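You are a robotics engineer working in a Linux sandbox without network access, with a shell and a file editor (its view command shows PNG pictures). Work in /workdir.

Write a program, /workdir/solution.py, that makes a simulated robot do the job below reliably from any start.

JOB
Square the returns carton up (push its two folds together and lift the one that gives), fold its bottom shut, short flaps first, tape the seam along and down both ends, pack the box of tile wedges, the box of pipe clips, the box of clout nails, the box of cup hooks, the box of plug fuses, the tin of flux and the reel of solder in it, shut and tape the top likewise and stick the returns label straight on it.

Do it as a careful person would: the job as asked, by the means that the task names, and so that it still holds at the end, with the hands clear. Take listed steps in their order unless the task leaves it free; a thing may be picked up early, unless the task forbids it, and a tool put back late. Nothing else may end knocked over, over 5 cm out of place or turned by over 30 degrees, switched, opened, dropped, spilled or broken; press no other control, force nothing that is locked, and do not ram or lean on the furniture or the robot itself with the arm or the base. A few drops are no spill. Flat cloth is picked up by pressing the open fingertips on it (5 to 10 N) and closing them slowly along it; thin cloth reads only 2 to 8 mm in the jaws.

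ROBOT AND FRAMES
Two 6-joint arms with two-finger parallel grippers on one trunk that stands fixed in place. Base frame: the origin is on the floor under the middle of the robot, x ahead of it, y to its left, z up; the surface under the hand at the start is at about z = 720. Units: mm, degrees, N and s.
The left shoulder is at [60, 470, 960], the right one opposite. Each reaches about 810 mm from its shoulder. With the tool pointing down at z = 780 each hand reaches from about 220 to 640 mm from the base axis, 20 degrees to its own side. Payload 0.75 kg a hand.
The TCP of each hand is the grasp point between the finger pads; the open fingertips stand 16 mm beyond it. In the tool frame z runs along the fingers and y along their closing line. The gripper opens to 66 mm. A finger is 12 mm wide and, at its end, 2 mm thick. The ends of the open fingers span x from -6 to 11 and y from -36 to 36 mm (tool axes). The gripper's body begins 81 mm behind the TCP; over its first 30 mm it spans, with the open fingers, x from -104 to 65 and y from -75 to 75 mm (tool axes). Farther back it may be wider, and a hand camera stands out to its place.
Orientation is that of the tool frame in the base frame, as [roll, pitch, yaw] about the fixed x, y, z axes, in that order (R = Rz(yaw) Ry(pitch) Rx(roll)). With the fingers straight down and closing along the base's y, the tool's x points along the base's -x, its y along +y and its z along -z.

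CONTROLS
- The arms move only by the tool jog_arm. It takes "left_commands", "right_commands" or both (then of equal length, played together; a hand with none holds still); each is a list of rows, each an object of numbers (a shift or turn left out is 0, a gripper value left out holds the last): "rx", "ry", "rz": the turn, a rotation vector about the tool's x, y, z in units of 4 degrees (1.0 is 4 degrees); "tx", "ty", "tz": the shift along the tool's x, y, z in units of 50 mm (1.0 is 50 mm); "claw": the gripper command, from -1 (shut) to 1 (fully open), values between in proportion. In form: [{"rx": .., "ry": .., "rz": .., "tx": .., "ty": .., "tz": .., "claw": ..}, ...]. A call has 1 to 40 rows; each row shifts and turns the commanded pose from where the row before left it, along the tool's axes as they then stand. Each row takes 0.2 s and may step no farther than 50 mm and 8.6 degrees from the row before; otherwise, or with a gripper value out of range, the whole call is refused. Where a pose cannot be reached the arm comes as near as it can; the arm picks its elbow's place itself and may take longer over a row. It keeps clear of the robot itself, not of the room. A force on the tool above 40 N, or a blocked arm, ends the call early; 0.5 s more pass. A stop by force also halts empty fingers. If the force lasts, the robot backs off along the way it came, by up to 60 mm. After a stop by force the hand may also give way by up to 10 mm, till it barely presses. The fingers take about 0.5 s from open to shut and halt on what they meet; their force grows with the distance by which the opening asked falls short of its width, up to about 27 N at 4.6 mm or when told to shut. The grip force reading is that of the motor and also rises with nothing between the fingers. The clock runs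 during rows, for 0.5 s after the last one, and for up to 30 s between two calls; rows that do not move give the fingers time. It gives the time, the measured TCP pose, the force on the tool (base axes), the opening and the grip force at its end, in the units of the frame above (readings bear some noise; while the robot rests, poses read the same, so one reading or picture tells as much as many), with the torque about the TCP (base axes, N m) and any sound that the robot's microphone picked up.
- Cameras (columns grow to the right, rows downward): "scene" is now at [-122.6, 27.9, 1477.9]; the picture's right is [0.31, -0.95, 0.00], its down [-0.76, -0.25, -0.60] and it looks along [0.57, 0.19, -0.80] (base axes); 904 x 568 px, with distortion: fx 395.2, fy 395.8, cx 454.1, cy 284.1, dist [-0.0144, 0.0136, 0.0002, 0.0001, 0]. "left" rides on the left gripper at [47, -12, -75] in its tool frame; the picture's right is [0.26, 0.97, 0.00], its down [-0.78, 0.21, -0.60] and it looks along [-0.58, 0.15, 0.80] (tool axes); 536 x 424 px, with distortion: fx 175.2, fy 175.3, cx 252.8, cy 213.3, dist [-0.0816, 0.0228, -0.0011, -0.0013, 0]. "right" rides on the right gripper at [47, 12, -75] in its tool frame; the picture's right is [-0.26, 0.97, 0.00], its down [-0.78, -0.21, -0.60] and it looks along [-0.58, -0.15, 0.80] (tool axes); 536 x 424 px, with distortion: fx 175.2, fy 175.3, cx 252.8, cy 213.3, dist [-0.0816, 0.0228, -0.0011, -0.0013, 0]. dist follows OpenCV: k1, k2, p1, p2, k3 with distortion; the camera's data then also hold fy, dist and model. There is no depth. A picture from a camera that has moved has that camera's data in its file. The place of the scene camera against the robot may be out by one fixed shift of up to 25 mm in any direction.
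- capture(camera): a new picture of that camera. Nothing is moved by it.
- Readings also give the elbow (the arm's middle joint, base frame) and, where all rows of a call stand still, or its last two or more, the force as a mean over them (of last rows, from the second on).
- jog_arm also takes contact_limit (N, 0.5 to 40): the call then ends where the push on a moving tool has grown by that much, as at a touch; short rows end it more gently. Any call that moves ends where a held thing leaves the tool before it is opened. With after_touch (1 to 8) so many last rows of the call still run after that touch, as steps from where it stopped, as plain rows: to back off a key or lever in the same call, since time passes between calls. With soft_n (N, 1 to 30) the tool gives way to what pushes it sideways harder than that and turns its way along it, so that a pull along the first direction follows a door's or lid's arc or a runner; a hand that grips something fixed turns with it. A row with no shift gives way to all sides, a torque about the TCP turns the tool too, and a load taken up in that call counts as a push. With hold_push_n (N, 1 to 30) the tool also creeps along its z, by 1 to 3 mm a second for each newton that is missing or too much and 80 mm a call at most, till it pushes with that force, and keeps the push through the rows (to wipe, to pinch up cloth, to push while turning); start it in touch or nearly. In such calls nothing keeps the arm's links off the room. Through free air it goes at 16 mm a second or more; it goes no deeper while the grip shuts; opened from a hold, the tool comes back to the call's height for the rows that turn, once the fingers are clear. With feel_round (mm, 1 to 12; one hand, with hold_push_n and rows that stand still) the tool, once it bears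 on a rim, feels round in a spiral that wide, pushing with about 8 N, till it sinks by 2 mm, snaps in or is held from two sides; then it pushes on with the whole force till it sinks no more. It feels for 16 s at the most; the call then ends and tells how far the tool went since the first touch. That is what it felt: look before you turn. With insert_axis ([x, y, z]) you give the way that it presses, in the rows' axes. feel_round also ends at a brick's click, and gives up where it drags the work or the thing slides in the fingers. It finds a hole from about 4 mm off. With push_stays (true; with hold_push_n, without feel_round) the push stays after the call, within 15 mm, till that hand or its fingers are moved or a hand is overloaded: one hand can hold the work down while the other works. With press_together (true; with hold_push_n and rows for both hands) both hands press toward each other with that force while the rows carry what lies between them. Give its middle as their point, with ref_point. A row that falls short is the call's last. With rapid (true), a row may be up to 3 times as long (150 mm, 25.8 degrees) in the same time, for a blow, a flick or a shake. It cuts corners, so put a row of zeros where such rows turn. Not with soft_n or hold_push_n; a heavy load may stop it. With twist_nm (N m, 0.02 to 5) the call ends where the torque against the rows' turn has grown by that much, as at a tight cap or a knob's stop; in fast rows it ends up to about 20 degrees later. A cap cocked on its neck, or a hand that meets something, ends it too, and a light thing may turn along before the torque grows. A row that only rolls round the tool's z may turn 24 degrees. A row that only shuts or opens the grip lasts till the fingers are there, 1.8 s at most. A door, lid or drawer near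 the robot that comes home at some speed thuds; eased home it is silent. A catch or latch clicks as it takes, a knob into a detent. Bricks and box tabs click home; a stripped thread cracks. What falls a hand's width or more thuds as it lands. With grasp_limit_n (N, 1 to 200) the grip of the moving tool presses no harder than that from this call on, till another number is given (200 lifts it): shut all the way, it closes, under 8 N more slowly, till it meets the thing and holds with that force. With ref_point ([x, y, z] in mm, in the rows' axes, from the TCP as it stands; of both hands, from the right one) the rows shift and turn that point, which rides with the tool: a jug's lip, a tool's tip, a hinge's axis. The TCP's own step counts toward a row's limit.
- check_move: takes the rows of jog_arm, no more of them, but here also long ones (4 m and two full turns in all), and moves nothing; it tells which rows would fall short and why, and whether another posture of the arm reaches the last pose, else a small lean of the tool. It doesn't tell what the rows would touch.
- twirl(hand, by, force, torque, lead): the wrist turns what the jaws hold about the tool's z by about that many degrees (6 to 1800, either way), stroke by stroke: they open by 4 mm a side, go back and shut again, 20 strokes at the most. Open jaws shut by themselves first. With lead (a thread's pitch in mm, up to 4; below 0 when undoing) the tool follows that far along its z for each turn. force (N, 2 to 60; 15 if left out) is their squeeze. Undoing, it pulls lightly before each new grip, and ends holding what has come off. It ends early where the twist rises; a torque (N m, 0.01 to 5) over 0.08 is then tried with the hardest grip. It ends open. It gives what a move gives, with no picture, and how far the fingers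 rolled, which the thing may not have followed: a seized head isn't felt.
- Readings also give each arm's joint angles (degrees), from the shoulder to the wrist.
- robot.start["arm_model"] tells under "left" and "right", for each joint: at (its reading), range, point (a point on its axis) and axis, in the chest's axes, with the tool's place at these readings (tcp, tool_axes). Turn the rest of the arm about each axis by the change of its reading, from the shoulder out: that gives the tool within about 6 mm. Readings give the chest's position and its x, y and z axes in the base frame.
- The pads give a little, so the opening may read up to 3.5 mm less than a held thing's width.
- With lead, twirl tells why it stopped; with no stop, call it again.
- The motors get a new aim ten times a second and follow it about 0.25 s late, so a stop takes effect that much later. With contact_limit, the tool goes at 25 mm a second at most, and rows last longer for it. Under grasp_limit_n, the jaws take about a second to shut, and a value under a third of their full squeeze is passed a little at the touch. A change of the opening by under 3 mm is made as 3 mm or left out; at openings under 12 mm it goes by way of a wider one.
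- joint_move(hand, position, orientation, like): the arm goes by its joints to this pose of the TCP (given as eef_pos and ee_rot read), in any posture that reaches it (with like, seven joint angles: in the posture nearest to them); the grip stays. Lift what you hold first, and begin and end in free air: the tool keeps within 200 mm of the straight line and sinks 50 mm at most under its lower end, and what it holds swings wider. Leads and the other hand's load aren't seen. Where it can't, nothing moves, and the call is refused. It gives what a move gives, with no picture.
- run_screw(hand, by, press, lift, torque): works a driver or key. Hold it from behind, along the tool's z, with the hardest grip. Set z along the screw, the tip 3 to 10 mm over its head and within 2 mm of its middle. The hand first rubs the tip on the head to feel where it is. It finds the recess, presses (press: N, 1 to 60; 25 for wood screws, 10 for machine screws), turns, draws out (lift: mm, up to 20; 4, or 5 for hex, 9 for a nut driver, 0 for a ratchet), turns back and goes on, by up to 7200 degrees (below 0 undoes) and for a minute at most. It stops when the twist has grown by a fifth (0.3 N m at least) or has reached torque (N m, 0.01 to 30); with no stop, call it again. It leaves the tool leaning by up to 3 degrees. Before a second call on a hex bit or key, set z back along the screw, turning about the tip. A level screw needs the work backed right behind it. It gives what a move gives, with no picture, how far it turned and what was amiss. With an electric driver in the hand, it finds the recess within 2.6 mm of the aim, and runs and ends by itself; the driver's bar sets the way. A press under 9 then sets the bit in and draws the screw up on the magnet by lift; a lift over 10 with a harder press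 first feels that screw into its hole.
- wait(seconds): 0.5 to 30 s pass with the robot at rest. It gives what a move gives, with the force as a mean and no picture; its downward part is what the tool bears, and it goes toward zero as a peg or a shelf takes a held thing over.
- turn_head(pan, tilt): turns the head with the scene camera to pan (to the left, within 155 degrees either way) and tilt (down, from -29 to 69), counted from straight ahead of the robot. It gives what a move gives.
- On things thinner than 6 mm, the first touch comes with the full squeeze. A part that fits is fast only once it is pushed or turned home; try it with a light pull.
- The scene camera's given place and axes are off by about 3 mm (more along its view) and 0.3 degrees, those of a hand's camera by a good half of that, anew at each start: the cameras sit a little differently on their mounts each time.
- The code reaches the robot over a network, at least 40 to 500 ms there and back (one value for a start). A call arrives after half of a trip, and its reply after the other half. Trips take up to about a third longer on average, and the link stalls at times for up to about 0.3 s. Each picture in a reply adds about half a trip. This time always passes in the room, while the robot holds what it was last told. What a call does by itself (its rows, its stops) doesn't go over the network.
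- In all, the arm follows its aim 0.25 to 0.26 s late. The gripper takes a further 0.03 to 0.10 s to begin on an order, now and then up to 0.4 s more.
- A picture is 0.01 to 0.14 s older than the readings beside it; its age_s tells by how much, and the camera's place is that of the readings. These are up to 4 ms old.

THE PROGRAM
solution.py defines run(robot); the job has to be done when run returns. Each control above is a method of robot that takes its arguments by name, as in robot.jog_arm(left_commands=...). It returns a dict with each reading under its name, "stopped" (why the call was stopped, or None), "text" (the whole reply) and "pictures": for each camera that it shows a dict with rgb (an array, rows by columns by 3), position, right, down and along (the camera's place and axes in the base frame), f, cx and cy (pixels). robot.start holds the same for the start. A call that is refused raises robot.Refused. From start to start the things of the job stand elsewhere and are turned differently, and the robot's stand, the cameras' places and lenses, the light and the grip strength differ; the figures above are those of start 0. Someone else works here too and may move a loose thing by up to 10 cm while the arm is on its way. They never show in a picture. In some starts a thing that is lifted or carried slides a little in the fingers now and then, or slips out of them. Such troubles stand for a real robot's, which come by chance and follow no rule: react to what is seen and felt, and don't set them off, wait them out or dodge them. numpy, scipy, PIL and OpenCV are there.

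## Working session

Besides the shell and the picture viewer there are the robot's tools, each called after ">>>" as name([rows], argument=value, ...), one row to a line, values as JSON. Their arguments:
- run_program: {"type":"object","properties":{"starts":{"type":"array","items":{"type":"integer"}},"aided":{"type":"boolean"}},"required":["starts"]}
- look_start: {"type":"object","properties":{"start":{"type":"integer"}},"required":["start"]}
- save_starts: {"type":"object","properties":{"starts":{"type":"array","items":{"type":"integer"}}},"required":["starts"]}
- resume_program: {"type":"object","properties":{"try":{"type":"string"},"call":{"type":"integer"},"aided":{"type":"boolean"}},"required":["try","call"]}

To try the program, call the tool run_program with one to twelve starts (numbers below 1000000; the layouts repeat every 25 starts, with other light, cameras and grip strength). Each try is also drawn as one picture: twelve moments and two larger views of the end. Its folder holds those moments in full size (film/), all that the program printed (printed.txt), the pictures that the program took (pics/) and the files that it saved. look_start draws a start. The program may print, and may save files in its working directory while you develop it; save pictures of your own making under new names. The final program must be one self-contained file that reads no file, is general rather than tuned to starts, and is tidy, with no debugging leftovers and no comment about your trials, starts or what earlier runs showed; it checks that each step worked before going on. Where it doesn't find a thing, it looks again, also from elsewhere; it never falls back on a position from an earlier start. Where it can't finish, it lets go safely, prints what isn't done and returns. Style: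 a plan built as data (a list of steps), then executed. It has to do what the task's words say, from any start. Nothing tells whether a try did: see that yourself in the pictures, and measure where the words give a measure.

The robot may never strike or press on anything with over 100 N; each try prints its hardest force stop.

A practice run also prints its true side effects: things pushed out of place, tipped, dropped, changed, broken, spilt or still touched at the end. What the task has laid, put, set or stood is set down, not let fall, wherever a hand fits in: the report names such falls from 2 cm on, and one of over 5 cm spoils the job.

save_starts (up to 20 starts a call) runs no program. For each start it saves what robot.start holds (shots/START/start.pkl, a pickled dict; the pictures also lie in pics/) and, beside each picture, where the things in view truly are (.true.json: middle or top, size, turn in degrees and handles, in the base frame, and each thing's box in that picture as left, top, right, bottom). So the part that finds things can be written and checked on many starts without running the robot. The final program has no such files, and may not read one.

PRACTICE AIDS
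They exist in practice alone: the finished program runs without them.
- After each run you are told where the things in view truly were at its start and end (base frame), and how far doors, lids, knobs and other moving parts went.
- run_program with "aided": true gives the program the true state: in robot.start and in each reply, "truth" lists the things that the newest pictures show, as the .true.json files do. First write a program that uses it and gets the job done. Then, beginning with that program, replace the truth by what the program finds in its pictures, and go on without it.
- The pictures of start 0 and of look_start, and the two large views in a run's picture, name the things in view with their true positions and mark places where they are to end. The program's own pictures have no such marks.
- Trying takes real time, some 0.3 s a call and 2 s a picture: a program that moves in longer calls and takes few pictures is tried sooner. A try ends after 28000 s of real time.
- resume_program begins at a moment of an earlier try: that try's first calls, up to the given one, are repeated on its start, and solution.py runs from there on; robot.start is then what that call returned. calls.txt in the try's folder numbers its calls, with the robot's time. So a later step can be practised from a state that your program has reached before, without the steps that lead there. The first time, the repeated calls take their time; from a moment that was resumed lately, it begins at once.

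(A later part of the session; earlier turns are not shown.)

```bash
cd /workdir; cat src/i_wares.py
```

```text
# ---------------------------------------------------------------- handling the wares

LEANS = range(-10, 46, 5)
PLUMB = frame(-Z, x=X)
FLOOR = 2 * BOARD
RISE = Z + 0.35 * X  # up from the table, and clear of the robot's slab
Grasp = namedtuple('Grasp', 'cost side take give')
Slot = namedtuple('Slot', 'enter x y z')
Held = namedtuple('Held', 'thing tool home width rise', defaults=(RISE,))


def ground(box, margin):
    """Balls that cover the table under a block and a margin round it."""
    ticks = [np.linspace(-half, half, 2 + int(half / 12)) for half in box.half]
    points = np.unique(np.round((box.pose @ family(*ticks))[:, :2] / 12), axis=0) * 12
    return Balls(np.column_stack([points, np.full(len(points), TABLE + 18)]), np.full(len(points), margin + 6.0))


def room_of(bench, *paths):
    """The room near the table that the arms take on some paths."""
    centres, radii = joined(*(bench.swept(path.side, path.knots) for path in paths))
    low = centres[:, 2] - radii < TABLE + 50
    return Balls(centres[low], radii[low] + 8)


def lies_in(room, ware, pose=None):
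    return len(room.radii) > 0 and gap_to_blocks(room, ware.blocks(pose)) < 0


def tips_on(ware, point, R):
    """Tool poses with the fingertips on a point of a ware's axis.

    On a round ware leaning fingers go on beyond it, to meet its rim at the widest; else it would slip out ahead."""
    beyond = ware.round * (ware.size[2] - 5 - ware.grip)
    return tips_at(point + beyond * (Z - R[..., 2] / R[..., 2:, 2]), R)


def rim_of(ware):
    """The middles of six balls of 10 mm radius that line a ware's footprint."""
    return family((-1, 0, 1), (-1, 1), (0,)) * (ware.size / 2 - 10)


def outstretch(side, point):
    return norm((point - SHOULDER[side])[:2])


def table_stations(side, ware, pose, blocks):
    """The way down to a ware on the table, for each lean of the hand and each way of turning it.

    For a hand that leans much the way slants too, which spares the shoulder and leads out from under an overhang."""
    ways = family(LEANS, range(0, 360, 15), (0,)) if ware.round else family(LEANS, (0, 180), range(-16, 17, 8))
    R = np.array([pose.R @ rot_z(yaw) @ rot_x(tilt) @ rot_y(lean) @ PLUMB for lean, yaw, tilt in ways])
    grip, cost = pose @ (0, 0, ware.grip) + np.abs(ways[:, 2:]) / 4 * Z, np.abs(ways) @ (0.01, 0, 0.1)
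    cost += math.inf if outstretch(side, pose.p) > ware.reach else 0
    rise = Z - np.clip((ways[:, :1] - 20) / 25, 0, 1) * R[:, :, 2] * (X + Y)
    lifted = pose @ (rim_of(ware) + ware.size[2] * Z) + 40 * rise[:, None]
    cost += 4 * (gap_to_blocks(Balls(lifted, np.full(6, 7)), blocks) < 0)
    return [Station(tips_on(ware, grip + up * rise, R), ware.opening, NO_PUSH, blocks, (), cost) for up in (90, 45, 20, 0)]


def slot_stations(ware, carton, slot):
    """The way down into a slot of the carton, along it and a little up again."""
    leans, tilts, yaws = family(LEANS, range(-24, 25, 4), range(-20, 21, 10) if ware.round else (-4, 0, 4)).T
    R = np.array([carton.pose.R @ rot_z(yaw) @ rot_x(tilt) @ rot_y(lean) @ PLUMB for lean, tilt, yaw in zip(leans, tilts, yaws)])
    tilts = np.radians(np.abs(tilts))
    grip = (ware.grip * np.cos(tilts) + ware.size[1] / 2 * np.sin(tilts))[:, None] * Z
    way = [(slot.enter, z) for z in (205, 150, 100, slot.z + 30, slot.z + 5)] + [(slot.x, slot.z + up) for up in (4, 0, 28)]
    return [Station(tips_on(ware, carton.pose @ (x, slot.y, z) + grip, R), ware.size[1] + 6, NO_PUSH, carton.blocks(), (),
                    tilts + np.abs(yaws) / 100) for x, z in way]


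def free_slots(bench, ware):
    """Where a ware may go: two rows of two boxes, pushed to the far end, and on them the small box and the round things.

    That leaves the near end free for bending its flap in."""
    number, before = bench.wares.index(ware), [w for w in bench.wares if w.slot]
    rows = [row for row in (1, -1) if number not in (1, 3, 6) or not bench.wares[number - 1].slot
            or bench.wares[number - 1].slot.y * row < 0]
    if number < 4:
        return [Slot(*((-45, -55), (32, 9))[number // 2], 38 * row, FLOOR) for row in rows]
    below = {row: [w.size[2] for w in before[:4] if w.slot.y * row > 0] or [34, 32] for row in rows}
    if number == 4:
        return [Slot(-40, -55, 32 * row, FLOOR + below[row][0]) for row in rows]
    return [Slot(0, 0, 32 * row, FLOOR + below[row][-1] + 2) for row in rows]


class Choices:
    """Stations with their cost for one hand, by the hand's lean."""

    def __init__(self, bench, side, stations):
        self.side, self.stations = side, stations
        self.rates = bench.rate(side, stations).reshape(len(LEANS), -1)
        self.best = self.rates.min(1)

    def at(self, lean):
        return picked(self.stations, [lean * self.rates.shape[1] + self.rates[lean].argmin()])

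    def to(self, give):
        """The best grasp that serves both these stations and others."""
        lean = (self.best + give.best).argmin()
        return Grasp(self.best[lean] + give.best[lean], self.side, self.at(lean), give.at(lean))


class Packing:
    """The ways of putting a ware into the carton from places on the table."""

    def __init__(self, bench, ware, carton):
        self.bench, self.ware, self.blocks = bench, ware, bench.things(ware) + [carton.body(FLAP)]
        self.gives = [(slot, Choices(bench, side, slot_stations(ware, carton, slot)))
                      for side in SIDES for slot in free_slots(bench, ware)]

    def takes(self, pose):
        return {side: Choices(self.bench, side, table_stations(side, self.ware, pose, self.blocks)) for side in SIDES}

    def best(self, pose):
        """The best grasp from a pose, and its slot."""
        takes = self.takes(pose)
        return min(((takes[give.side].to(give), slot) for slot, give in self.gives), key=lambda pair: pair[0].cost)


def parking_places(bench, ware, side, room):
    """Poses on the known table that are clear of some room and of other things.

    Those come first that are handy and spoil few of the others."""
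    spots = family(*(np.arange(a + 28, b - 27, 18) for a, b in zip(bench.low, bench.high)), (TABLE + 18,))
    out = np.linalg.norm(spots[:, :2] - SHOULDER[side][:2], axis=1)
    spots, out = spots[out < 700], out[out < 700]
    poses, costs, rim = [], [], np.vstack([rim_of(ware) + up * Z for up in (ware.size[2] - 28, 50)])
    for turn in (0,) if ware.round else (0, 30, -30, 60, -60, 90):
        R = np.array([rot_z(heading(spot - SHOULDER[side]) + turn) for spot in spots])
        balls = Balls(spots[:, None] + rim @ R.swapaxes(1, 2), np.full(len(rim), 10.0))
        gap = gap_to_blocks(balls, [*bench.obstacles(ware), block(WORLD, (0, -900, 0), (200, 900, 900))])
        inside = (distance.cdist(balls.centres.reshape(-1, 3), room.centres) < room.radii + 18).any(1)
        free = (gap > 11) & ~inside.reshape(len(spots), -1).any(1)
        cost = np.abs(out - 420) / 3 + np.interp(gap, (11, 24, 40), (150, 16, 0)) + abs(turn) / 3 - spots[:, 1] * SIGN[side] / 8
        poses += [Pose(spot - 18 * Z, axes) for spot, axes in zip(spots[free], R[free])]
        costs += list(cost[free])
    spots = np.reshape([pose.p for pose in poses], (-1, 3))
    spoilt = (distance.cdist(spots, spots) < 85).sum(1) / max(len(poses), 1)
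    return [poses[i] for i in np.argsort(costs + 250 * spoilt)]


def park(bench, ware, packing, room):
    """Moves a ware out of some room, to a place from which it can be packed. Tells whether there was a way."""
    blocks, found = bench.obstacles(ware), []
    for side in SIDES:
        take = Choices(bench, side, table_stations(side, ware, ware.pose, blocks))
        if take.best.min() == math.inf:
            continue
        places = parking_places(bench, ware, side, room)
        for pose in places[:20] + places[20::max(1, len(places) // 40)]:
            grasp = take.to(Choices(bench, side, table_stations(side, ware, pose, blocks)))
            cost = grasp.cost < math.inf and grasp.cost + packing.best(pose)[0].cost
            if cost and cost < math.inf:
                found.append((cost + 0.05 * len(found), grasp, pose))
            if len(found) >= 6:
                break
        if found:
            _, grasp, pose = min(found, key=lambda row: row[0])
            convey(bench, ware, grasp, pose)
            ware.shifted = True
            bench.review()
            return True
    return False


def awkwardness(side, point):
    """How far a spot of the table lies beyond a hand's easy reach, or too close to the robot's slab."""
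    return max(outstretch(side, point) - 540, 0) + 2 * max(270 - point[0], 0)


def drag(bench, ware, room):
    """Draws a ware to where it is easier to grip, with the fingertips pressed on it. Tells whether it could."""
    plans, radius, fixed = [], norm(ware.size[:2]) / 2 - 5, bench.fixtures() + [bench.carton.hull()]
    tightest = min(gap_to_blocks(Balls(ware.pose @ [(0, 0, 18)], vec(radius)), fixed), 0)
    for side, bearing, length in itertools.product(SIDES, range(0, 360, 15), range(30, 151, 20)):
        shift = length * rot_z(bearing)[:, 0]
        end = ware.pose.shifted(shift)
        before, after = (awkwardness(side, pose.p) for pose in (ware.pose, end))
        lane = Balls(ware.pose @ (0, 0, 18) + np.linspace(0.2, 1, 9)[:, None] * shift, np.full(9, radius))
        on_top = np.all(end.p[:2] > bench.low + 25) and end.p[1] < bench.high[1] - 25
        if after + 25 < before < 250 and on_top and gap_to_blocks(lane, fixed) > tightest:
            blockers = [w for w in bench.loose(ware) if lies_in(lane, w)]
            cost = max(after, 40) + length / 5 + 150 * len(blockers) + 40 * lies_in(room, ware, end)
            plans.append((cost, side, shift, lane, blockers))
    for _, side, shift, lane, blockers in sorted(plans, key=lambda row: row[0])[:12]:
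        ways = family(range(-30, 31, 15), range(10, 66, 5), (0, 90, 180, 270))
        R = np.array([rot_z(heading(SHOULDER[side] - ware.pose.p) + yaw) @ rot_y(lean) @ PLUMB @ rot_z(roll)
                      for yaw, lean, roll in ways])
        nearer = np.clip(outstretch(side, ware.pose.p) - 715, 0, 17) * unit((SHOULDER[side] - ware.pose.p) * (X + Y))
        spot, press = ware.pose @ (0, 0, ware.size[2]) + nearer, 2.5 * unit(shift) - 6 * Z
        way = [(50 * Z, NO_PUSH), (15 * Z, NO_PUSH), (3 * Z, -6 * Z), *((3 * Z + f * shift, press) for f in (0.3, 0.65, 1)),
               (15 * Z + shift, NO_PUSH), (50 * Z + shift, NO_PUSH)]
        blocks, cost = bench.obstacles(ware), ways[:, 1] / 60 + ways[:, 2] % 180 / 300
        try:
            path = bench.plan(side, [Station(tips_at(spot + d, R), SHUT, push, blocks, (), cost) for d, push in way])
        except OutOfReach:
            continue
        if blockers:
            return clear(bench, joined(room, lane), blockers)
        bench.rest(other(side))
        bench.reach_for(path)
        bench.follow(7, **{side: path.knots[1:]})
        ware.pose, ware.near, ware.shifted = None, ware.pose.p + shift / 2, True
        bench.review()
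        return True
    return False


def clear(bench, room, wares):
    """Moves some wares to places outside some room. Tells whether it moved any."""
    upright = isinstance(bench.carton, Carton) and bench.carton.top == UPRIGHT
    site = bench.carton if upright else Carton(work_sites(bench)[1], UPRIGHT)
    room = joined(room, bench.reserved)
    for means in (lambda w: park(bench, w, Packing(bench, w, site), room), lambda w: drag(bench, w, room)):
        if any(means(ware) for ware in sorted(wares, key=lambda w: w.reach)):
            return True
    return False


def make_room(bench, room, also=()):
    """Clears some room of wares, and moves some others once too if it can."""
    for _ in range(16):
        wares = [ware for ware in bench.loose() if lies_in(room, ware) or ware in also and not ware.shifted]
        if not wares:
            return
        if not clear(bench, room, wares):
            break
    if any(lies_in(room, ware) for ware in wares):
        raise Trouble('a ware cannot be moved out of the way')


def with_room(bench, planner):
    """The paths that a planner finds among given blocks. Wares that leave it none are moved first."""
    try:
        return planner(bench.things())
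    except OutOfReach:
        make_room(bench, room_of(bench, *planner(bench.fixtures())))
        return planner(bench.things())


def pick_up(bench, ware, grasp):
    """Lifts a ware off the table, keeping an eye on it on the way down.

    If it proves too heavy so far out, it is let go and its reach is cut down."""
    side, arm, before = grasp.side, bench.arms[grasp.side], ware.pose
    bench.rest(other(side))
    bench.reach_for(bench.plan(side, grasp.take))
    ware.pose = bench.confirm(ware, bench.capture(side))
    change = Pose(ware.pose.p - before.p, np.eye(3)) if ware.round else ware.pose @ before.inverse()
    down = bench.plan(side, [s._replace(poses=change @ s.poses, avoid=()) for s in grasp.take], stay=True).knots
    bench.follow(12, **{side: down[:2]})
    bench.confirm(ware, bench.capture(side))
    bench.follow(12, **{side: down[2:]})
    if arm.pose.p[2] < arm.goal.p[2] + 14:
        bench.grip(**{side: SHUT})
    if abs(arm.width - ware.size[1]) > 9:
        ware.lose()
        raise Trouble(f'the grip has missed the {ware.name}')
    rims = ware.pose @ np.vstack([rim_of(ware) + up * Z for up in (10, ware.size[2] - 10)])
    arm.load = Load(np.column_stack([arm.goal.local(rims), np.full(len(rims), 12)]), 1.5, TIP * Z, TIP * Z, None)
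    arm.held, ware.pose = Held(ware, arm.goal, ware.pose, arm.width), None
    bench.follow(12, **{side: slack(down[-2:0:-1])})
    if arm.pose.p[2] < arm.goal.p[2] - 30:
        bench.follow(12, **{side: slack(down[-1:])})
        ware.near, ware.reach, arm.load, arm.held = before.p, outstretch(side, before.p) - 30, NO_LOAD, None
        raise Trouble(f'the {ware.name} is too heavy to lift from there')
    bench.follow(12, **{side: slack(down[:1])})


def convey(bench, ware, grasp, place):
    """Picks a ware up and sets it down in a Slot or at a pose on the table."""
    side, arm, release = grasp.side, bench.arms[grasp.side], len(grasp.give) - isinstance(place, Slot)
    pick_up(bench, ware, grasp)
    knots = slack(bench.plan(side, grasp.give, load=NO_LOAD).knots)
    bench.travel(side, knots[0].q, bench.obstacles())
    bench.follow(10, **{side: knots[1:release]})
    miss = arm.pose.p - arm.goal.p
    if arm.width < ware.size[1] - 9 or norm(miss) > 16:
        raise Trouble(f'the {ware.name} has not got to its place')
    if isinstance(place, Slot):
        ware.slot, ware.pose = place, arm.held.home
    else:
        ware.pose = on_table(*place.p[:2], yaw_of(arm.goal @ arm.held.tool.inverse() @ arm.held.home))
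    arm.load, arm.held = NO_LOAD, None
    bench.grip(**{side: ware.size[1] + 8})
    bench.follow(14, **{side: knots[release:] + knots[2::-1]})


def pack(bench, number):
    ware = bench.wares[number]
    if ware.slot:
        return
    keep_site(bench, 1)
    for _ in range(5):
        packing = Packing(bench, ware, bench.carton)
        grasp, slot = packing.best(ware.pose)
        if grasp.cost < 6:
            break
        if park(bench, ware, packing, bench.reserved) or grasp.cost == math.inf and free_up(bench, ware):
            continue
        break
    if grasp.cost == math.inf:
        raise Trouble(f'no hand can bring the {ware.name} into the carton')
    convey(bench, ware, grasp, slot)


def free_up(bench, ware):
    """Makes a ware easier to take, by moving its neighbours away or else drawing it nearer. Tells whether it could."""
    fixed = bench.fixtures() + [bench.carton.hull()]
    for side in SIDES:
        try:
            path = bench.plan(side, table_stations(side, ware, ware.pose, fixed), beside=[None])
        except OutOfReach:
            continue
        room = room_of(bench, path)
        if clear(bench, room, [w for w in bench.loose(ware) if lies_in(room, w)]):
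            return True
    return drag(bench, ware, bench.reserved)


def check_packed(bench, number):
    """The ware was felt in the jaws down to its slot. It must also have left its place on the table."""
    ware = bench.wares[number]
    if sure(bench.sight(ware, [bench.review()])):
        ware.slot = None
        raise Trouble(f'the {ware.name} still lies on the table')


def swivelled(tool, shift, opening, blocks=()):
    """A shifted tool pose that may swivel a little, to keep the wrist off its straight posture."""
    yaws = vec(0, 3, -3, 6, -6)
    return Station(stack([Pose(tool.p + shift, rot_z(yaw) @ tool.R) for yaw in yaws]), opening, NO_PUSH, blocks, (), np.abs(yaws) / 5)


def put_back(bench, side):
    """Sets what a hand holds down where it belongs."""
    arm = bench.arms[side]
    thing, tool, home, width, rise = arm.held
    opening = min(width + 28, OPEN)
    down = [swivelled(tool, up * rise, SHUT) for up in (80, 55, 30, 15, 0)]
    away = [swivelled(tool, f * (65 * Z - 15 * tool.R[:, 2]), opening) for f in (0.25, 0.5, 0.75, 1)]
    path = bench.plan(side, down + away, load=NO_LOAD)
    bench.reach_for(path)
    bench.tread([path], 1, 5, 6)
    arm.load, arm.held, thing.pose = NO_LOAD, None, home
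    bench.tread([path], 4, 5, 6)
    bench.grip(**{side: opening})
    bench.tread([path], 5, None, 10)
```

```bash
cd /workdir; cat src/h_bench.py src/f_looks.py src/g_eyes.py
```

```text
# ---------------------------------------------------------------- the things on the table

class Thing:
    """A thing on the table: its looks, the boxes that it fills, the hand on its side and where to search for it."""

    def __init__(self, name, parts, boxes, side, area, yaws):
        self.name, self.parts, self.boxes, self.side, self.area, self.yaws = name, parts, boxes, side, area, yaws
        self.middle = np.concatenate([part.points for part in parts]).mean(0)
        self.pose = self.near = None

    def lose(self):
        """Forgets the pose, but not the whereabouts."""
        if self.pose:
            self.pose, self.near = None, self.pose.p

    def blocks(self, pose=None):
        return [block(pose or self.pose, low, high) for low, high in self.boxes]


class Ware(Thing):
    """One of the things to pack. Its pose lies under its middle, with x along its length.

    Its reach is how far from the shoulder an arm can still lift it."""

    def __init__(self, name, size, looks, paint, reach=750):
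        self.size, self.round, self.reach = vec(*size), looks is not box_parts, reach
        self.slot, self.shifted = None, False
        half = self.size / 2 * (0.9 if self.round else 1)
        super().__init__(name, looks(size, paint), [((-half[0], -half[1], 0), (half[0], half[1], size[2]))], 'left',
                         ((170, -340), (780, 520)), range(0, 180, 15))
        self.grip, self.opening = max(size[2] - 20, 9), min(size[1] + 16, OPEN)


WARES = [('box of tile wedges', (75, 50, 36), box_parts, 'yellow'), ('box of pipe clips', (75, 48, 34), box_parts, 'blue'),
         ('box of clout nails', (70, 45, 32), box_parts, 'orange', 635), ('box of cup hooks', (70, 45, 28), box_parts, 'green'),
         ('box of plug fuses', (60, 40, 22), box_parts, 'purple'), ('tin of flux', (52, 52, 34), tin_parts, 'red'),
         ('reel of solder', (52, 52, 28), reel_parts, 'sooty')]
REST = vec(0, -20, 112, 0, 88, 0)
HAND_CAMERA = vec(47, 0, -75)
ALL_OVER = ((250, 300), (250, 120), (520, 300), (540, 60), (540, -160), (280, -300))
LEAFLET_LEAN = 30
TRUNK = block(WORLD, (-300, -560, 830), (150, 560, 960))


class Bench(Pilot):
    """The robot and what it has seen on its table."""

    def __init__(self, robot):
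        super().__init__(robot)
        self.wares = [Ware(*row) for row in WARES]
        self.gun = Thing('tape gun', GUN_PARTS, [((-60, -12, 0), (80, 12, 45)), ((76, -30, 0), (188, 80, 56)),
                                                 ((180, -48, 0), (249, 10, 56))],
                         'right', ((140, -700), (640, -160)), range(-48, 49, 6))
        self.label = Thing('returns label', LABEL_PARTS, [((-26, -60, 0), (84, 60, 76)), ((-57, -40, 60), (-26, 40, 76))],
                           'right', ((400, -620), (820, -60)), range(-54, 55, 6))
        self.carton = self.reserved = self.gun_home = self.label_grip = None
        self.low, self.high = vec(175, -900), vec(700, 900)
        self.unexplored = [block(WORLD, (175, -900, TABLE), (900, 900, 815)), block(WORLD, (690, -600, TABLE), (900, 600, 1020))]
        self.leaflet, self.chance = [], np.random.default_rng(0)

    def loose(self, but=None):
        """The wares that lie on the table."""
        return [ware for ware in self.wares if ware.pose and ware.slot is None and ware is not but]

    def fixtures(self, but=None):
        known = [thing for thing in (self.gun, self.label) if thing.pose and thing is not but]
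        return self.unexplored + self.leaflet + [box for thing in known for box in thing.blocks()]

    def things(self, but=None):
        return self.fixtures(but) + [box for ware in self.loose(but) for box in ware.blocks()]

    def obstacles(self, but=None):
        return self.things(but) + ([self.carton.hull()] if self.carton else [])

    def reach_for(self, *paths):
        for path in paths:
            self.approach(path, self.obstacles())

    def rest(self, *sides):
        for side in sides or SIDES:
            arm = self.arms[side]
            self.travel(side, REST, self.obstacles())
            if not arm.load.weight and (not arm.exact or norm(arm.pose.p - arm.goal.p) > 12):
                self.pin(side)

    def capture(self, camera):
        return View(self, camera, self.call('capture', camera=camera)['pictures'][camera])

    def look(self):
        """A picture of the table with the arms out of the way."""
        self.rest()
        return self.capture('scene')

    def peek(self, side, point, toward=None, along=np.zeros(3)):
        """A picture of a point from a hand camera near it: if need be from a given side, and rather along an axis."""
        poses, costs = [], []
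        for bearing, slope in family(range(0, 360, 30), (35, 55, 80)):
            back = rot_z(bearing) @ rot_y(-slope) @ X
            hidden = screens(self.carton.hull(), point + 230 * back, point + 25 * back)
            if back @ toward > 0.45 if toward is not None else not hidden:
                turns = [frame(-back, x=X + 0.01) @ rot_z(roll) @ rot_y(45) for roll in range(0, 360, 30)]
                poses += [Pose(point + 230 * back - R @ HAND_CAMERA, R) for R in turns]
                costs += [-10 * min(abs(back @ along), 0.55)] * len(turns)
        if not poses:
            raise OutOfReach(f'the carton hides {point.round()}')
        station = Station(stack(poses), OPEN, NO_PUSH, self.obstacles() + [TOP, TRUNK], (), np.array(costs))
        self.reach_for(self.plan(side, [station], want=30))
        return self.capture(side)

    def look_at(self, *spots, axes=None):
        """Pictures of spots on the table, each from the nearer hand that can get there.

        They are taken roughly along the x of some axes, or else from a new side each time."""
        views = []
        for x, y, *_ in spots:
            along = rot_z(self.chance.uniform(0, 360)) @ X if axes is None else axes @ rot_z(self.chance.uniform(-25, 25)) @ X
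            for side in SIDES if y > 0 else SIDES[::-1]:
                with suppress(OutOfReach):
                    views.append(self.peek(side, vec(x, y, TABLE + 20), along=along))
                    self.rest(side)
                    break
        return views

    def sight(self, thing, views, pose=None, slack=6, size=110):
        """How a thing suits the best of some pictures, near a pose or else near where it was last seen."""
        pose = pose or thing.pose
        neighbours = [ware.blocks()[0] for ware in self.loose(thing) if norm(ware.pose.p - pose.p) < 130]
        views = [view.behind(self.carton.hull(), *neighbours) for view in views]
        return fit(lambda: thing.parts, best_views(views, pose @ thing.middle, 4), pose, slack=slack, size=size, leash=30)

    def leads(self, thing, views, near):
        """How a thing suits some pictures at the spots where it may lie, the best first; only near a place, if one is given.

        The first picture is the scene camera's. It is also searched alone, since less is hidden in it."""
        area = thing.area if near is None else (near[:2] - 135, near[:2] + 135)
        views, taken, fits = [view.behind(self.carton.hull()) for view in views], self.obstacles()[len(self.unexplored):], []
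        for some in [views[:1], views][:len(views)]:
            poses = [pose for pose in search(thing.parts, some, *area, thing.yaws, 20)
                     if gap_to_blocks(Balls((pose @ thing.middle)[None], np.zeros(1)), taken) > 12]
            fits += [self.sight(thing, views, pose, slack=12, size=70) for pose in poses[:8]
                     if all(norm(pose.p - f.pose.p) > 8 for f in fits)]
        return sorted((f for f in fits if f.seen > 0.25 and f.merit > 0.4), key=lambda f: (not sure(f), -f.merit - f.proof))

    def find(self, thing, views):
        """Finds a thing in some pictures, or else in further ones: of its whereabouts and at last of the whole table.

        A lead that leaves a doubt, or that only one picture shows, is looked at from close by."""
        thing.lose()
        views, near = list(views), thing.near
        for spots, around in [((), near), *[((near,), near)] * (near is not None), (ALL_OVER, None)]:
            views += self.look_at(*spots)
            for lead in self.leads(thing, views, around)[:2]:
                close = [] if sure(lead) and len(views) > 1 else self.look_at(lead.pose @ thing.middle, axes=lead.pose.R)
                views += close
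                for seen in (self.sight(thing, some, lead.pose) for some in (views, close) if some):
                    if sure(seen):
                        thing.pose = seen.pose
                        return
        raise Trouble(f'the {thing.name} is nowhere to be seen')

    def review(self, *things):
        """Looks whether the carton and some things, or else all unpacked wares, are still where they were."""
        view = self.look()
        self.follow_carton(view)
        things = things or [ware for ware in self.wares if ware.slot is None]
        for thing in things:
            seen = thing.pose and self.sight(thing, [view])
            if seen and seen.seen > 0.6 and seen.quality < POOR:
                thing.lose()
            elif seen and seen.seen > 0.6 and norm(seen.pose.p - thing.pose.p) > 6:
                thing.pose = seen.pose
        for thing in things:
            if not thing.pose:
                self.find(thing, [view])
        return view

    def confirm(self, thing, view):
        """The pose at which a picture from close by shows a thing. It has to be about the known one."""
        seen = self.sight(thing, [view], size=150)
        if seen.quality < POOR or norm(seen.pose.p - thing.pose.p) > 25:
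            thing.lose()
            raise Trouble(f'the {thing.name} is not where it was')
        return seen.pose

    def sight_carton(self, view, pose=None, shape=()):
        """How the carton suits a picture. Where a shape tells the long flaps' folds, they are fitted too."""
        carton = self.carton
        if isinstance(carton, Tube):
            return fit(tube_parts, [view], pose or carton.pose, (carton.angle,), size=260)
        return fit(lambda *folds: carton_parts(carton.top, {**carton.folds, **dict(zip(LONG, folds))}), [view],
                   pose or carton.pose, shape, size=260)

    def follow_carton(self, view):
        """Updates the carton from a picture. It may have been shifted, and its long flaps may stand a little askew."""
        carton = self.carton
        seen = self.sight_carton(view)
        if seen.quality < 0.72 or norm(seen.pose.p - carton.pose.p) > 20:
            tries = [self.sight_carton(view, carton.pose @ slid(*shift, 0)) for shift in family((-60, 60), (-60, 60))]
            seen = max([seen, *tries], key=lambda f: f.weight)
        if seen.quality < 0.72 and isinstance(carton, Carton):
            folds = [carton.folds[flap] for flap in LONG]
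            bent = self.sight_carton(view, seen.pose, folds)
            seen = bent if np.abs(np.subtract(bent.shape, folds)).max() < 30 else seen
        if seen.quality < 0.6:
            raise Trouble('the carton does not look as it should')
        carton.pose = seen.pose
        if isinstance(carton, Tube):
            carton.angle = max(abs(seen.shape[0]), 2)


# ---------------------------------------------------------------- getting ready

SURVEY = np.array([[25, -10, 145, 70, 45, 15], [-5, -15, 150, 100, 30, -110], [55, 25, 120, 75, -65, -45],
                   [30, -10, 130, 160, 35, 40], [35, 40, 55, 165, -85, 150], [20, 0, 100, 50, 55, 140],
                   [70, 10, 125, -80, 80, 120], [65, 10, 130, -80, 40, 0], [70, 20, 115, -60, 95, -40],
                   [40, 15, 60, -5, 95, 10], [10, 45, 70, 85, 90, -30], [5, -5, 110, -50, 35, -60]], float)


def survey(bench):
    """Calibrates arms and cameras on pictures from many postures, and finds every thing in them."""
    bench.call('turn_head', pan=-5, tilt=52)
    views = [bench.look()]
    for side in SIDES:
        for q in SURVEY:
            bench.travel(side, q, bench.obstacles())
            views.append(bench.capture(side))
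        bench.rest(side)
    matches = find_matches(views)
    if calibrate(bench, views, matches) < 500:
        raise Trouble('the pictures have too little in common')
    for camera in ('scene', *SIDES):
        bench.whites[camera] = table_colour([view for view in views if view.camera == camera])
    views[0] = bench.look()
    bench.carton = Tube(search(tube_parts(2), views[:1], (220, -240), (560, 160), range(-40, 41, 5), 1)[0], 2)
    bench.follow_carton(views[0])
    for thing in (bench.label, bench.gun, *bench.wares):
        bench.find(thing, views)
        if thing is bench.label:
            note_leaflet(bench, triangulated(views, matches))
    level(bench, views)
    take_stock(bench)


def note_leaflet(bench, spots):
    """The leaflet leans at the back, left of the label. Spots on its face tell where."""
    x, _, z = spots[np.all(np.abs(spots - (800, 100, 880)) < (240, 200, 100), axis=1)].T
    if len(x) < 30:
        raise Trouble('the back of the table does not show')
    foot = np.median(x - (z - TABLE) * math.tan(math.radians(LEAFLET_LEAN)))
    face = Pose(vec(foot - 10, 0, TABLE), rot_y(LEAFLET_LEAN))
    bench.leaflet, bench.high = [block(face, (0, bench.label.pose.p[1] + 90, 0), (200, 600, 330))], vec(foot - 15, 900)


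def take_stock(bench):
    """Notes the gun's place, and how far the things show the table to reach."""
    bench.unexplored, bench.gun_home = [], bench.gun.pose
    spread = np.concatenate([corners(box) for box in bench.obstacles()[len(bench.leaflet):]])[:, :2]
    bench.low, bench.high[1] = spread.min(0), spread[:, 1].max()


def level(bench, views):
    """Corrects the heights of arms and cameras, so that the wares are seen to stand on the table."""
    close = [view for view in views if view.camera == 'left']
    lift = np.median([fit(lambda up, parts=ware.parts: [part._replace(points=part.points + up * Z) for part in parts],
                          best_views(close, ware.pose @ ware.middle, 7), ware.pose, (0,), slack=6, size=110).shape[0]
                      for ware in bench.wares])
    for shift in (bench.left.base, bench.right.base, bench.head_shift):
        shift[2] -= np.clip(lift, -8, 8)
    for view in views:
        view.place()
    for thing in (bench.label, bench.gun, *bench.wares):
        thing.pose = bench.sight(thing, [view for view in views if view.camera != other(thing.side)], slack=4).pose


def check_survey(bench):
    bench.review(bench.label, bench.gun, *bench.wares)


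def work_sites(bench):
    """Where the carton stands to have its bottom shut, to be packed and to have its top shut."""
    x = bench.low[0] + 125
    packing = on_table(max(x, 345), np.interp(x, (345, 420), (-25, 20)), np.interp(x, (345, 420), (160, 150)))
    return on_table(max(x, 389), -62, 163), packing, on_table(max(x, 412), -55, 152)


# ---------------------------------------------------------------- what things look like
< truncated lines 289-297 >
....2, 0.4, 1.6, -1.9, 0),
    'purple': Paint(0.23, 0.55, 0.45, 1.5, -2, 0), 'red': Paint(1, -0.03, 0.3, 1.4, -1.8, 0.2)}
PATCHY = ('tin', 'light', 'print', 'yellow', 'blue', 'orange', 'green', 'purple')
# A shade is the log brightness at which it begins, and how much farther it is beyond doubt.
SHADES = {'pale': (-0.18, 0.35), 'print': (-0.35, 0.35), 'light': (-0.5, 0.25),
          'dim': (-0.22, -0.42), 'dark': (-0.5, -0.35), 'sooty': (-0.3, -0.35)}
Part = namedtuple('Part', 'paint points facing', defaults=(None,))


def drum(x, y, radius, zs):
    return np.array([[x + radius * c, y + radius * s, z] for c, s in map(cos_sin, range(0, 360, 20)) for z in zs])


def corners(box):
    return box.pose @ (family((-1, 1), (-1, 1), (-1, 1)) * box.half)


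def plate(length, width, z):
    return family((-length / 2, length / 2), (-width / 2, width / 2), (z,))


def box_parts(size, paint):
    """A small box: coloured ends, and a white top and sides with a dark band along them."""
    length, width, top = size
    ends = (-length / 2, length / 2)
    return [Part(paint, family(ends, (-width / 2, width / 2), (0, top))),
            *(Part(name, family(ends, (s * width / 2,), (f * top, top - f * top)), s * Y)
              for s in (1, -1) for name, f in ((None, 0), ('dim', 0.3))),
            Part(None, plate(length, width, top), Z), Part('pale', plate(length - 4, width - 4, top), Z),
            Part(None, plate(length, 0.52 * width, top), Z), Part('dim', plate(length, 0.4 * width, top), Z)]


def tin_parts(size, paint):
    radius, top = size[0] / 2, size[2]
    return [Part(paint, drum(0, 0, radius, (0, top - 6))), Part(None, drum(0, 0, radius, (top - 6, top))),
            Part('tin', drum(0, 0, radius - 2, (top,))), Part(None, plate(37, 22, top), Z), Part(paint, plate(33, 17, top), Z)]


def reel_parts(size, paint):
    """A reel is told from a shadow by its label and by lighter spots all round it."""
    radius, top = size[0] / 2, size[2]
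    return [Part(paint, drum(0, 0, radius, (0, 2))),
            *(Part('light', drum(*(radius + 12) * vec(*cos_sin(bearing)), 6, (0,))) for bearing in range(0, 360, 45)),
            Part(None, drum(0, 0, radius - 3, (2, top - 2))), Part(paint, drum(0, 0, radius, (top - 2, top))),
            Part(None, plate(42, 19, top)), Part('print', plate(38, 14, top))]


# The gun lies on its side; its axes start on the table under the handle, with x toward the nose.
GUN_LIFT = 29.0
GUN_PARTS = [Part('red', family((-58, 68), (-11, 11), (14, 44))), Part('dim', drum(235, -34, 11, (4, 54))),
             Part('tape', drum(131, 25, 54, (4, 54))), Part(None, drum(131, 25, 53, (54,))),
             Part('red', drum(131, 25, 37, (55,)))]
# The label's axes start under its middle, with x toward the feeder that it stands out from.
LABEL_LIFT = 75.0
LABEL_PARTS = [Part('dark', family((-25, 83), (-59, 59), (0, LABEL_LIFT - 1))), Part('pale', plate(114, 76, LABEL_LIFT), Z),
               Part(None, plate(100, 64, LABEL_LIFT), Z)]


def tube_parts(angle):
    """The carton lying open-ended on its front wall, with its side walls raised by an angle toward -y."""
    c, s = cos_sin(abs(angle))
    ring = np.array([(120, 2), (-120, 2), (-120 - 170 * c - 2 * s, 6 + 170 * s), (120 - 170 * c + 2 * s, 6 + 170 * s)])
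    return [Part('card', np.array([(x, y, z + dz) for x in (-reach, reach) for y, z in (ring[i - 1], ring[i]) for dz in (-2, 2)]))
            for i, reach in enumerate((133, 137, 133, 137))]


def carton_parts(top, folds):
    """The standing carton. What it holds, and its label, are left undrawn."""
    carton = Carton(WORLD, top)
    parts = [Part('card', family((-HALF_LENGTH, HALF_LENGTH), (-HALF_WIDTH, HALF_WIDTH), (0, top - 2)))]
    for flap, fold in folds.items():
        half = HALF_WIDTH - 2 if flap in SHORT else HALF_LENGTH - 1
        parts.append(Part('card', carton.flap(flap, min(fold, 90)) @ family((0,), (-half, half), (0, FLAP - 2))))
    return parts + [Part(None, family((-100, 100), (-68, 68), (25, top)))] * (top == UPRIGHT)


# ---------------------------------------------------------------- finding things

TABLE_GRID = grid(vec(300, -420, TABLE), np.arange(0, 750, 8)[:, None] * Y, np.arange(0, 380, 8)[:, None] * X)


def table_colour(views):
    colours = np.concatenate([sample(view.rgb, view.project(TABLE_GRID)).reshape(-1, 3) for view in views]).astype(float)
    grey = colours[colours.max(1) < 1.4 * colours.min(1)]
    return np.median(grey[grey[:, 1] > 0.55 * np.percentile(grey[:, 1], 90)], 0)


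def unhidden(view):
    """Which pixels of a picture show neither the arms nor the robot's slab."""
    height, width = view.rgb.shape[:2]
    ground = view.on_level(np.mgrid[2:width:4, 2:height:4].T, SLAB.pose.p[2] + SLAB.half[2])
    free = (ground[..., 0] > SLAB.pose.p[0] + SLAB.half[0] + 4) | (view.pose.p[0] > 175)
    free = cv2.resize(free.astype(np.uint8), (width, height), interpolation=cv2.INTER_NEAREST)
    for side, (centres, radii) in view.arms.items():
        local = view.pose.local(centres)
        sizes = view.matrix[0, 0] * (radii + 4) * np.linalg.norm(local, axis=1) / np.maximum(local[:, 2], 1) ** 2
        some = slice(2 * len(FINGER) if side == view.camera else None)
        for pixel, size in zip(view.project(centres)[some], sizes[some]):
            if pixel[0] > -999 and size < 200:
                cv2.circle(free, pixel.round().astype(int).tolist(), round(size), 0, -1)
    if view.camera in SIDES:
        free[int(0.8 * height):] = 0
    return free


class Samples:
    """The colours that a picture shows at some points."""

    def __init__(self, view, points):
        pixels = view.project(points)
        self.seen = sample(view.free, pixels, cv2.INTER_NEAREST).astype(np.float32)
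        for box in view.screens:
            self.seen[screens(box, view.pose.p, points)] = 0
        red, green, blue = np.moveaxis(np.log((sample(view.rgb, pixels) + np.float32(4)) / np.float32(view.white + 4)), -1, 0)
        self.red, self.blue, self.light = red - green, blue - green, (red + green + blue) / 3

    def unshaded(self, size):
        """A grid of samples with their brightness taken against the bare table, in squares of so many of them."""
        plain = (self.seen > 0) & (np.hypot(self.red, self.blue) < 0.25)
        if size < len(plain):
            coarse = np.where(plain, self.light, -1)[::4, ::4]
            table = cv2.resize(ndimage.percentile_filter(coarse, 85, size // 4), plain.shape[::-1])
        else:
            table = np.percentile(self.light[plain], 70) if plain.mean() > 0.05 else 0
        self.light -= np.clip(table, -1, 0.3)
        return self

    def likeness(self, name):
        paint = PAINTS[name]
        strength = (self.red * paint.red + self.blue * paint.blue) / (paint.red ** 2 + paint.blue ** 2 + 1e-9)
        strength = np.clip(strength, paint.weakest, paint.strongest)
        spread = 0.07 + 0.15 * np.hypot(self.red, self.blue) + 0.04 * np.maximum(-self.light, 0)
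        off = np.hypot(self.red - strength * paint.red, self.blue - strength * paint.blue) / spread
        shade = (self.light - np.clip(self.light, paint.darkest, paint.lightest)) / 0.2
        return np.exp(-off ** 2 - shade ** 2)

    def evidence(self, name):
        """From 1 where the paint shows to -1 where something else does; 0 where nothing can be told."""
        if name is None:
            return 0 * self.seen
        if name in PAINTS:
            return self.seen * (2 * self.likeness(name) - 1)
        middle, span = SHADES[name]
        shade = (self.light - middle) / span
        if name in ('dark', 'sooty'):
            shade = np.minimum(shade, 3.5 - 10 * np.hypot(self.red, self.blue))
        return self.seen * np.clip(shade, -1, 1)


class Patch:
    """A picture redrawn as seen straight toward a spot, to hold drawings of a thing against."""

    def __init__(self, view, centre, radius, size):
        self.pose = Pose(view.pose.p, frame(centre - view.pose.p, x=view.pose.R[:, 0] + 0.01))
        depth = norm(centre - view.pose.p)
        span = min(radius / depth, 1.4)
        ticks = np.linspace(-span, span, size)[:, None] * depth
        self.samples = Samples(view, grid(centre, ticks * self.pose.R[:, 0], ticks * self.pose.R[:, 1])).unshaded(size)
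        self.size, self.scale = size, (size - 1) / 2 / span
        self.names, self.maps = [None], self.samples.evidence(None).reshape(1, -1)

    def draw(self, parts, pose):
        canvas, eye = np.zeros((self.size, self.size), np.uint8), pose.local(self.pose.p)
        local = (self.pose.inverse() @ pose) @ np.concatenate([part.points for part in parts])
        pixels = (16 * (self.scale * local[:, :2] / np.maximum(local[:, 2:], 10) + (self.size - 1) / 2)).astype(np.int32)
        for paint, points, facing in parts:
            outline, pixels = pixels[:len(points)], pixels[len(points):]
            if paint not in self.names:
                self.names.append(paint)
                self.maps = np.vstack([self.maps, self.samples.evidence(paint).ravel()])
            if facing is None or (eye - points[0]) @ facing > 0:
                cv2.fillConvexPoly(canvas, cv2.convexHull(outline), self.names.index(paint), shift=4)
        return canvas.ravel()

    def judge(self, parts, pose):
        """The evidence for a drawing, and how many of its pixels are in view, paint by paint."""
        canvas = self.draw(parts, pose)
        inside = np.flatnonzero(canvas)
        paints = canvas[inside]
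        return np.array([np.bincount(paints, weights, len(self.names))[1:]
                         for weights in (self.maps[paints, inside], self.samples.seen.ravel()[inside], None)])


POOR = 0.15
Fit = namedtuple('Fit', 'pose shape quality merit proof seen weight')


def patches_for(parts, views, pose, slack, size):
    """Patches that take in a thing, and the thing's radius."""
    points = pose @ np.concatenate([part.points for part in parts])
    centre = (points.min(0) + points.max(0)) / 2
    radius = np.linalg.norm(points - centre, axis=1).max()
    return [Patch(view, centre, 1.1 * radius + 2 * slack, size) for view in views], radius


def verdict(patches, parts, pose, shape=()):
    """How well a drawing suits some patches: its quality goes by the worst paint and its merit by all of them.

    A paint that hardly shows counts for little, and the quality allows for those that show in patches only.
    The proof is how clearly the first paint does show in the best picture."""
    evidence, seen, total = np.array([patch.judge(parts, pose) for patch in patches]).swapaxes(0, 1)
    doubt = 0.04 * seen.sum() + 1
    marks = (evidence.sum(0) + doubt / 2) / (seen.sum(0) + doubt)
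    quality = (marks + 0.45 * np.isin(patches[0].names[1:], PATCHY)).min()
    proof = (evidence[:, 0] / (seen[:, 0] + 0.04 * total.sum(1) + 1)).max()
    return Fit(pose, tuple(shape), quality, marks.mean() + marks.min(), proof, (seen.sum(1) / (total.sum(1) + 1)).max(),
               evidence.sum(1) @ [patch.scale ** -2 for patch in patches])


def sure(seen):
    """Whether a Fit leaves no doubt that the thing is there."""
    return seen.seen > 0.5 and seen.quality > POOR and seen.merit > 0.6 and seen.proof > 0.25


def fit(parts_of, views, pose, shape=(), slack=12, size=150, leash=math.inf):
    """The pose in a given one's level, and the shape numbers, at which a thing's drawing suits the pictures best."""
    patches, radius = patches_for(parts_of(*shape), views, pose, slack, size)

    def misfit(x):
        evidence = sum(patch.judge(parts_of(*x[3:]), pose @ slid(*x[:3]))[0].sum() for patch in patches)
        return 1000 * max(norm(x[:2]) - leash, 0) - evidence

    x = vec(0, 0, 0, *shape)
    for step in (slack, slack / 3):
        simplex = x + step * np.vstack([0 * x, np.diag([1, 1, 60 / radius] + [0.5] * len(shape))])
        x = optimize.minimize(misfit, x, method='Nelder-Mead', options={'initial_simplex': simplex, 'xatol': 0.25, 'fatol': 1e9}).x
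    return verdict(patches, parts_of(*x[3:]), pose @ slid(*x[:3]), x[3:])


def top_view(parts):
    """Spots of a thing as seen from above, and of the table round it: paint, x, y and height."""
    tops = [(part, cv2.convexHull(part.points[:, :2].astype(np.float32))) for part in parts
            if part.facing is None or part.facing[2] > 0]
    points = np.concatenate([part.points for part in parts])[:, :2]
    low, high = points.min(0), points.max(0)
    pitch = math.sqrt(np.prod(high - low) / 70)
    spots = []
    for x, y in itertools.product(*(np.linspace(a - 1.5 * pitch, b + 1.5 * pitch, round((b - a) / pitch) + 4)
                                    for a, b in zip(low, high))):
        depths = [cv2.pointPolygonTest(hull, (x, y), True) for _, hull in tops]
        over = [part for (part, _), depth in zip(tops, depths) if depth >= 0]
        if over and over[-1].paint:
            spots.append((over[-1].paint, x, y, over[-1].points[:, 2].max()))
        elif not over and -2 * pitch < max(depths) < -0.9 * pitch:
            spots.append(('table', x, y, 0))
    return spots


def search(parts, views, low, high, yaws, count):
    """The poses between two corners of the table at which a thing's top fits the pictures best."""
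    spots, cell = top_view(parts), 4
    border = math.ceil(max(math.hypot(x, y) for _, x, y, _ in spots) / cell)
    rows, columns = (math.ceil((b - a) / cell) for a, b in zip(low, high))
    plane = grid(vec(*low, TABLE), cell * np.arange(-border, columns + border)[:, None] * Y,
                 cell * np.arange(-border, rows + border)[:, None] * X)
    maps = {}
    for height in {spot[3] for spot in spots}:
        samples = [Samples(view, plane + height * Z).unshaded(36) for view in views]
        for paint in {spot[0] for spot in spots if spot[3] == height}:
            mean = sum(s.evidence(paint) for s in samples) / (0.5 + sum(s.seen for s in samples))
            weight = (0.25 if paint in ('table', 'light') else 1) / sum(spot[0] == paint for spot in spots) ** 0.7
            maps[paint, height] = weight * cv2.blur(mean, (2, 2))
    scores = np.zeros((len(yaws), rows, columns), np.float32)
    for score, yaw in zip(scores, yaws):
        for paint, x, y, height in spots:
            i, j = border + np.round(rot_z(yaw)[:2, :2] @ (x, y) / cell).astype(int)
            score += maps[paint, height][i:i + rows, j:j + columns]
    best = scores.max(0)
    peaks = sorted(np.argwhere(best == ndimage.maximum_filter(best, 9)).tolist(), key=lambda at: -best[at[0], at[1]])
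    return [on_table(low[0] + cell * i, low[1] + cell * j, yaws[scores[:, i, j].argmax()]) for i, j in peaks[:count]]


def best_views(views, point, count):
    """The pictures that show a point most closely."""
    def detail(view):
        around = point + family((-25, 25), (-25, 25), (0,))
        steep = -unit(point - view.pose.p)[2]
        return Samples(view, around).seen.mean() ** 2 * steep * view.matrix[0, 0] / norm(point - view.pose.p)

    return sorted(views, key=detail)[-count:]
```

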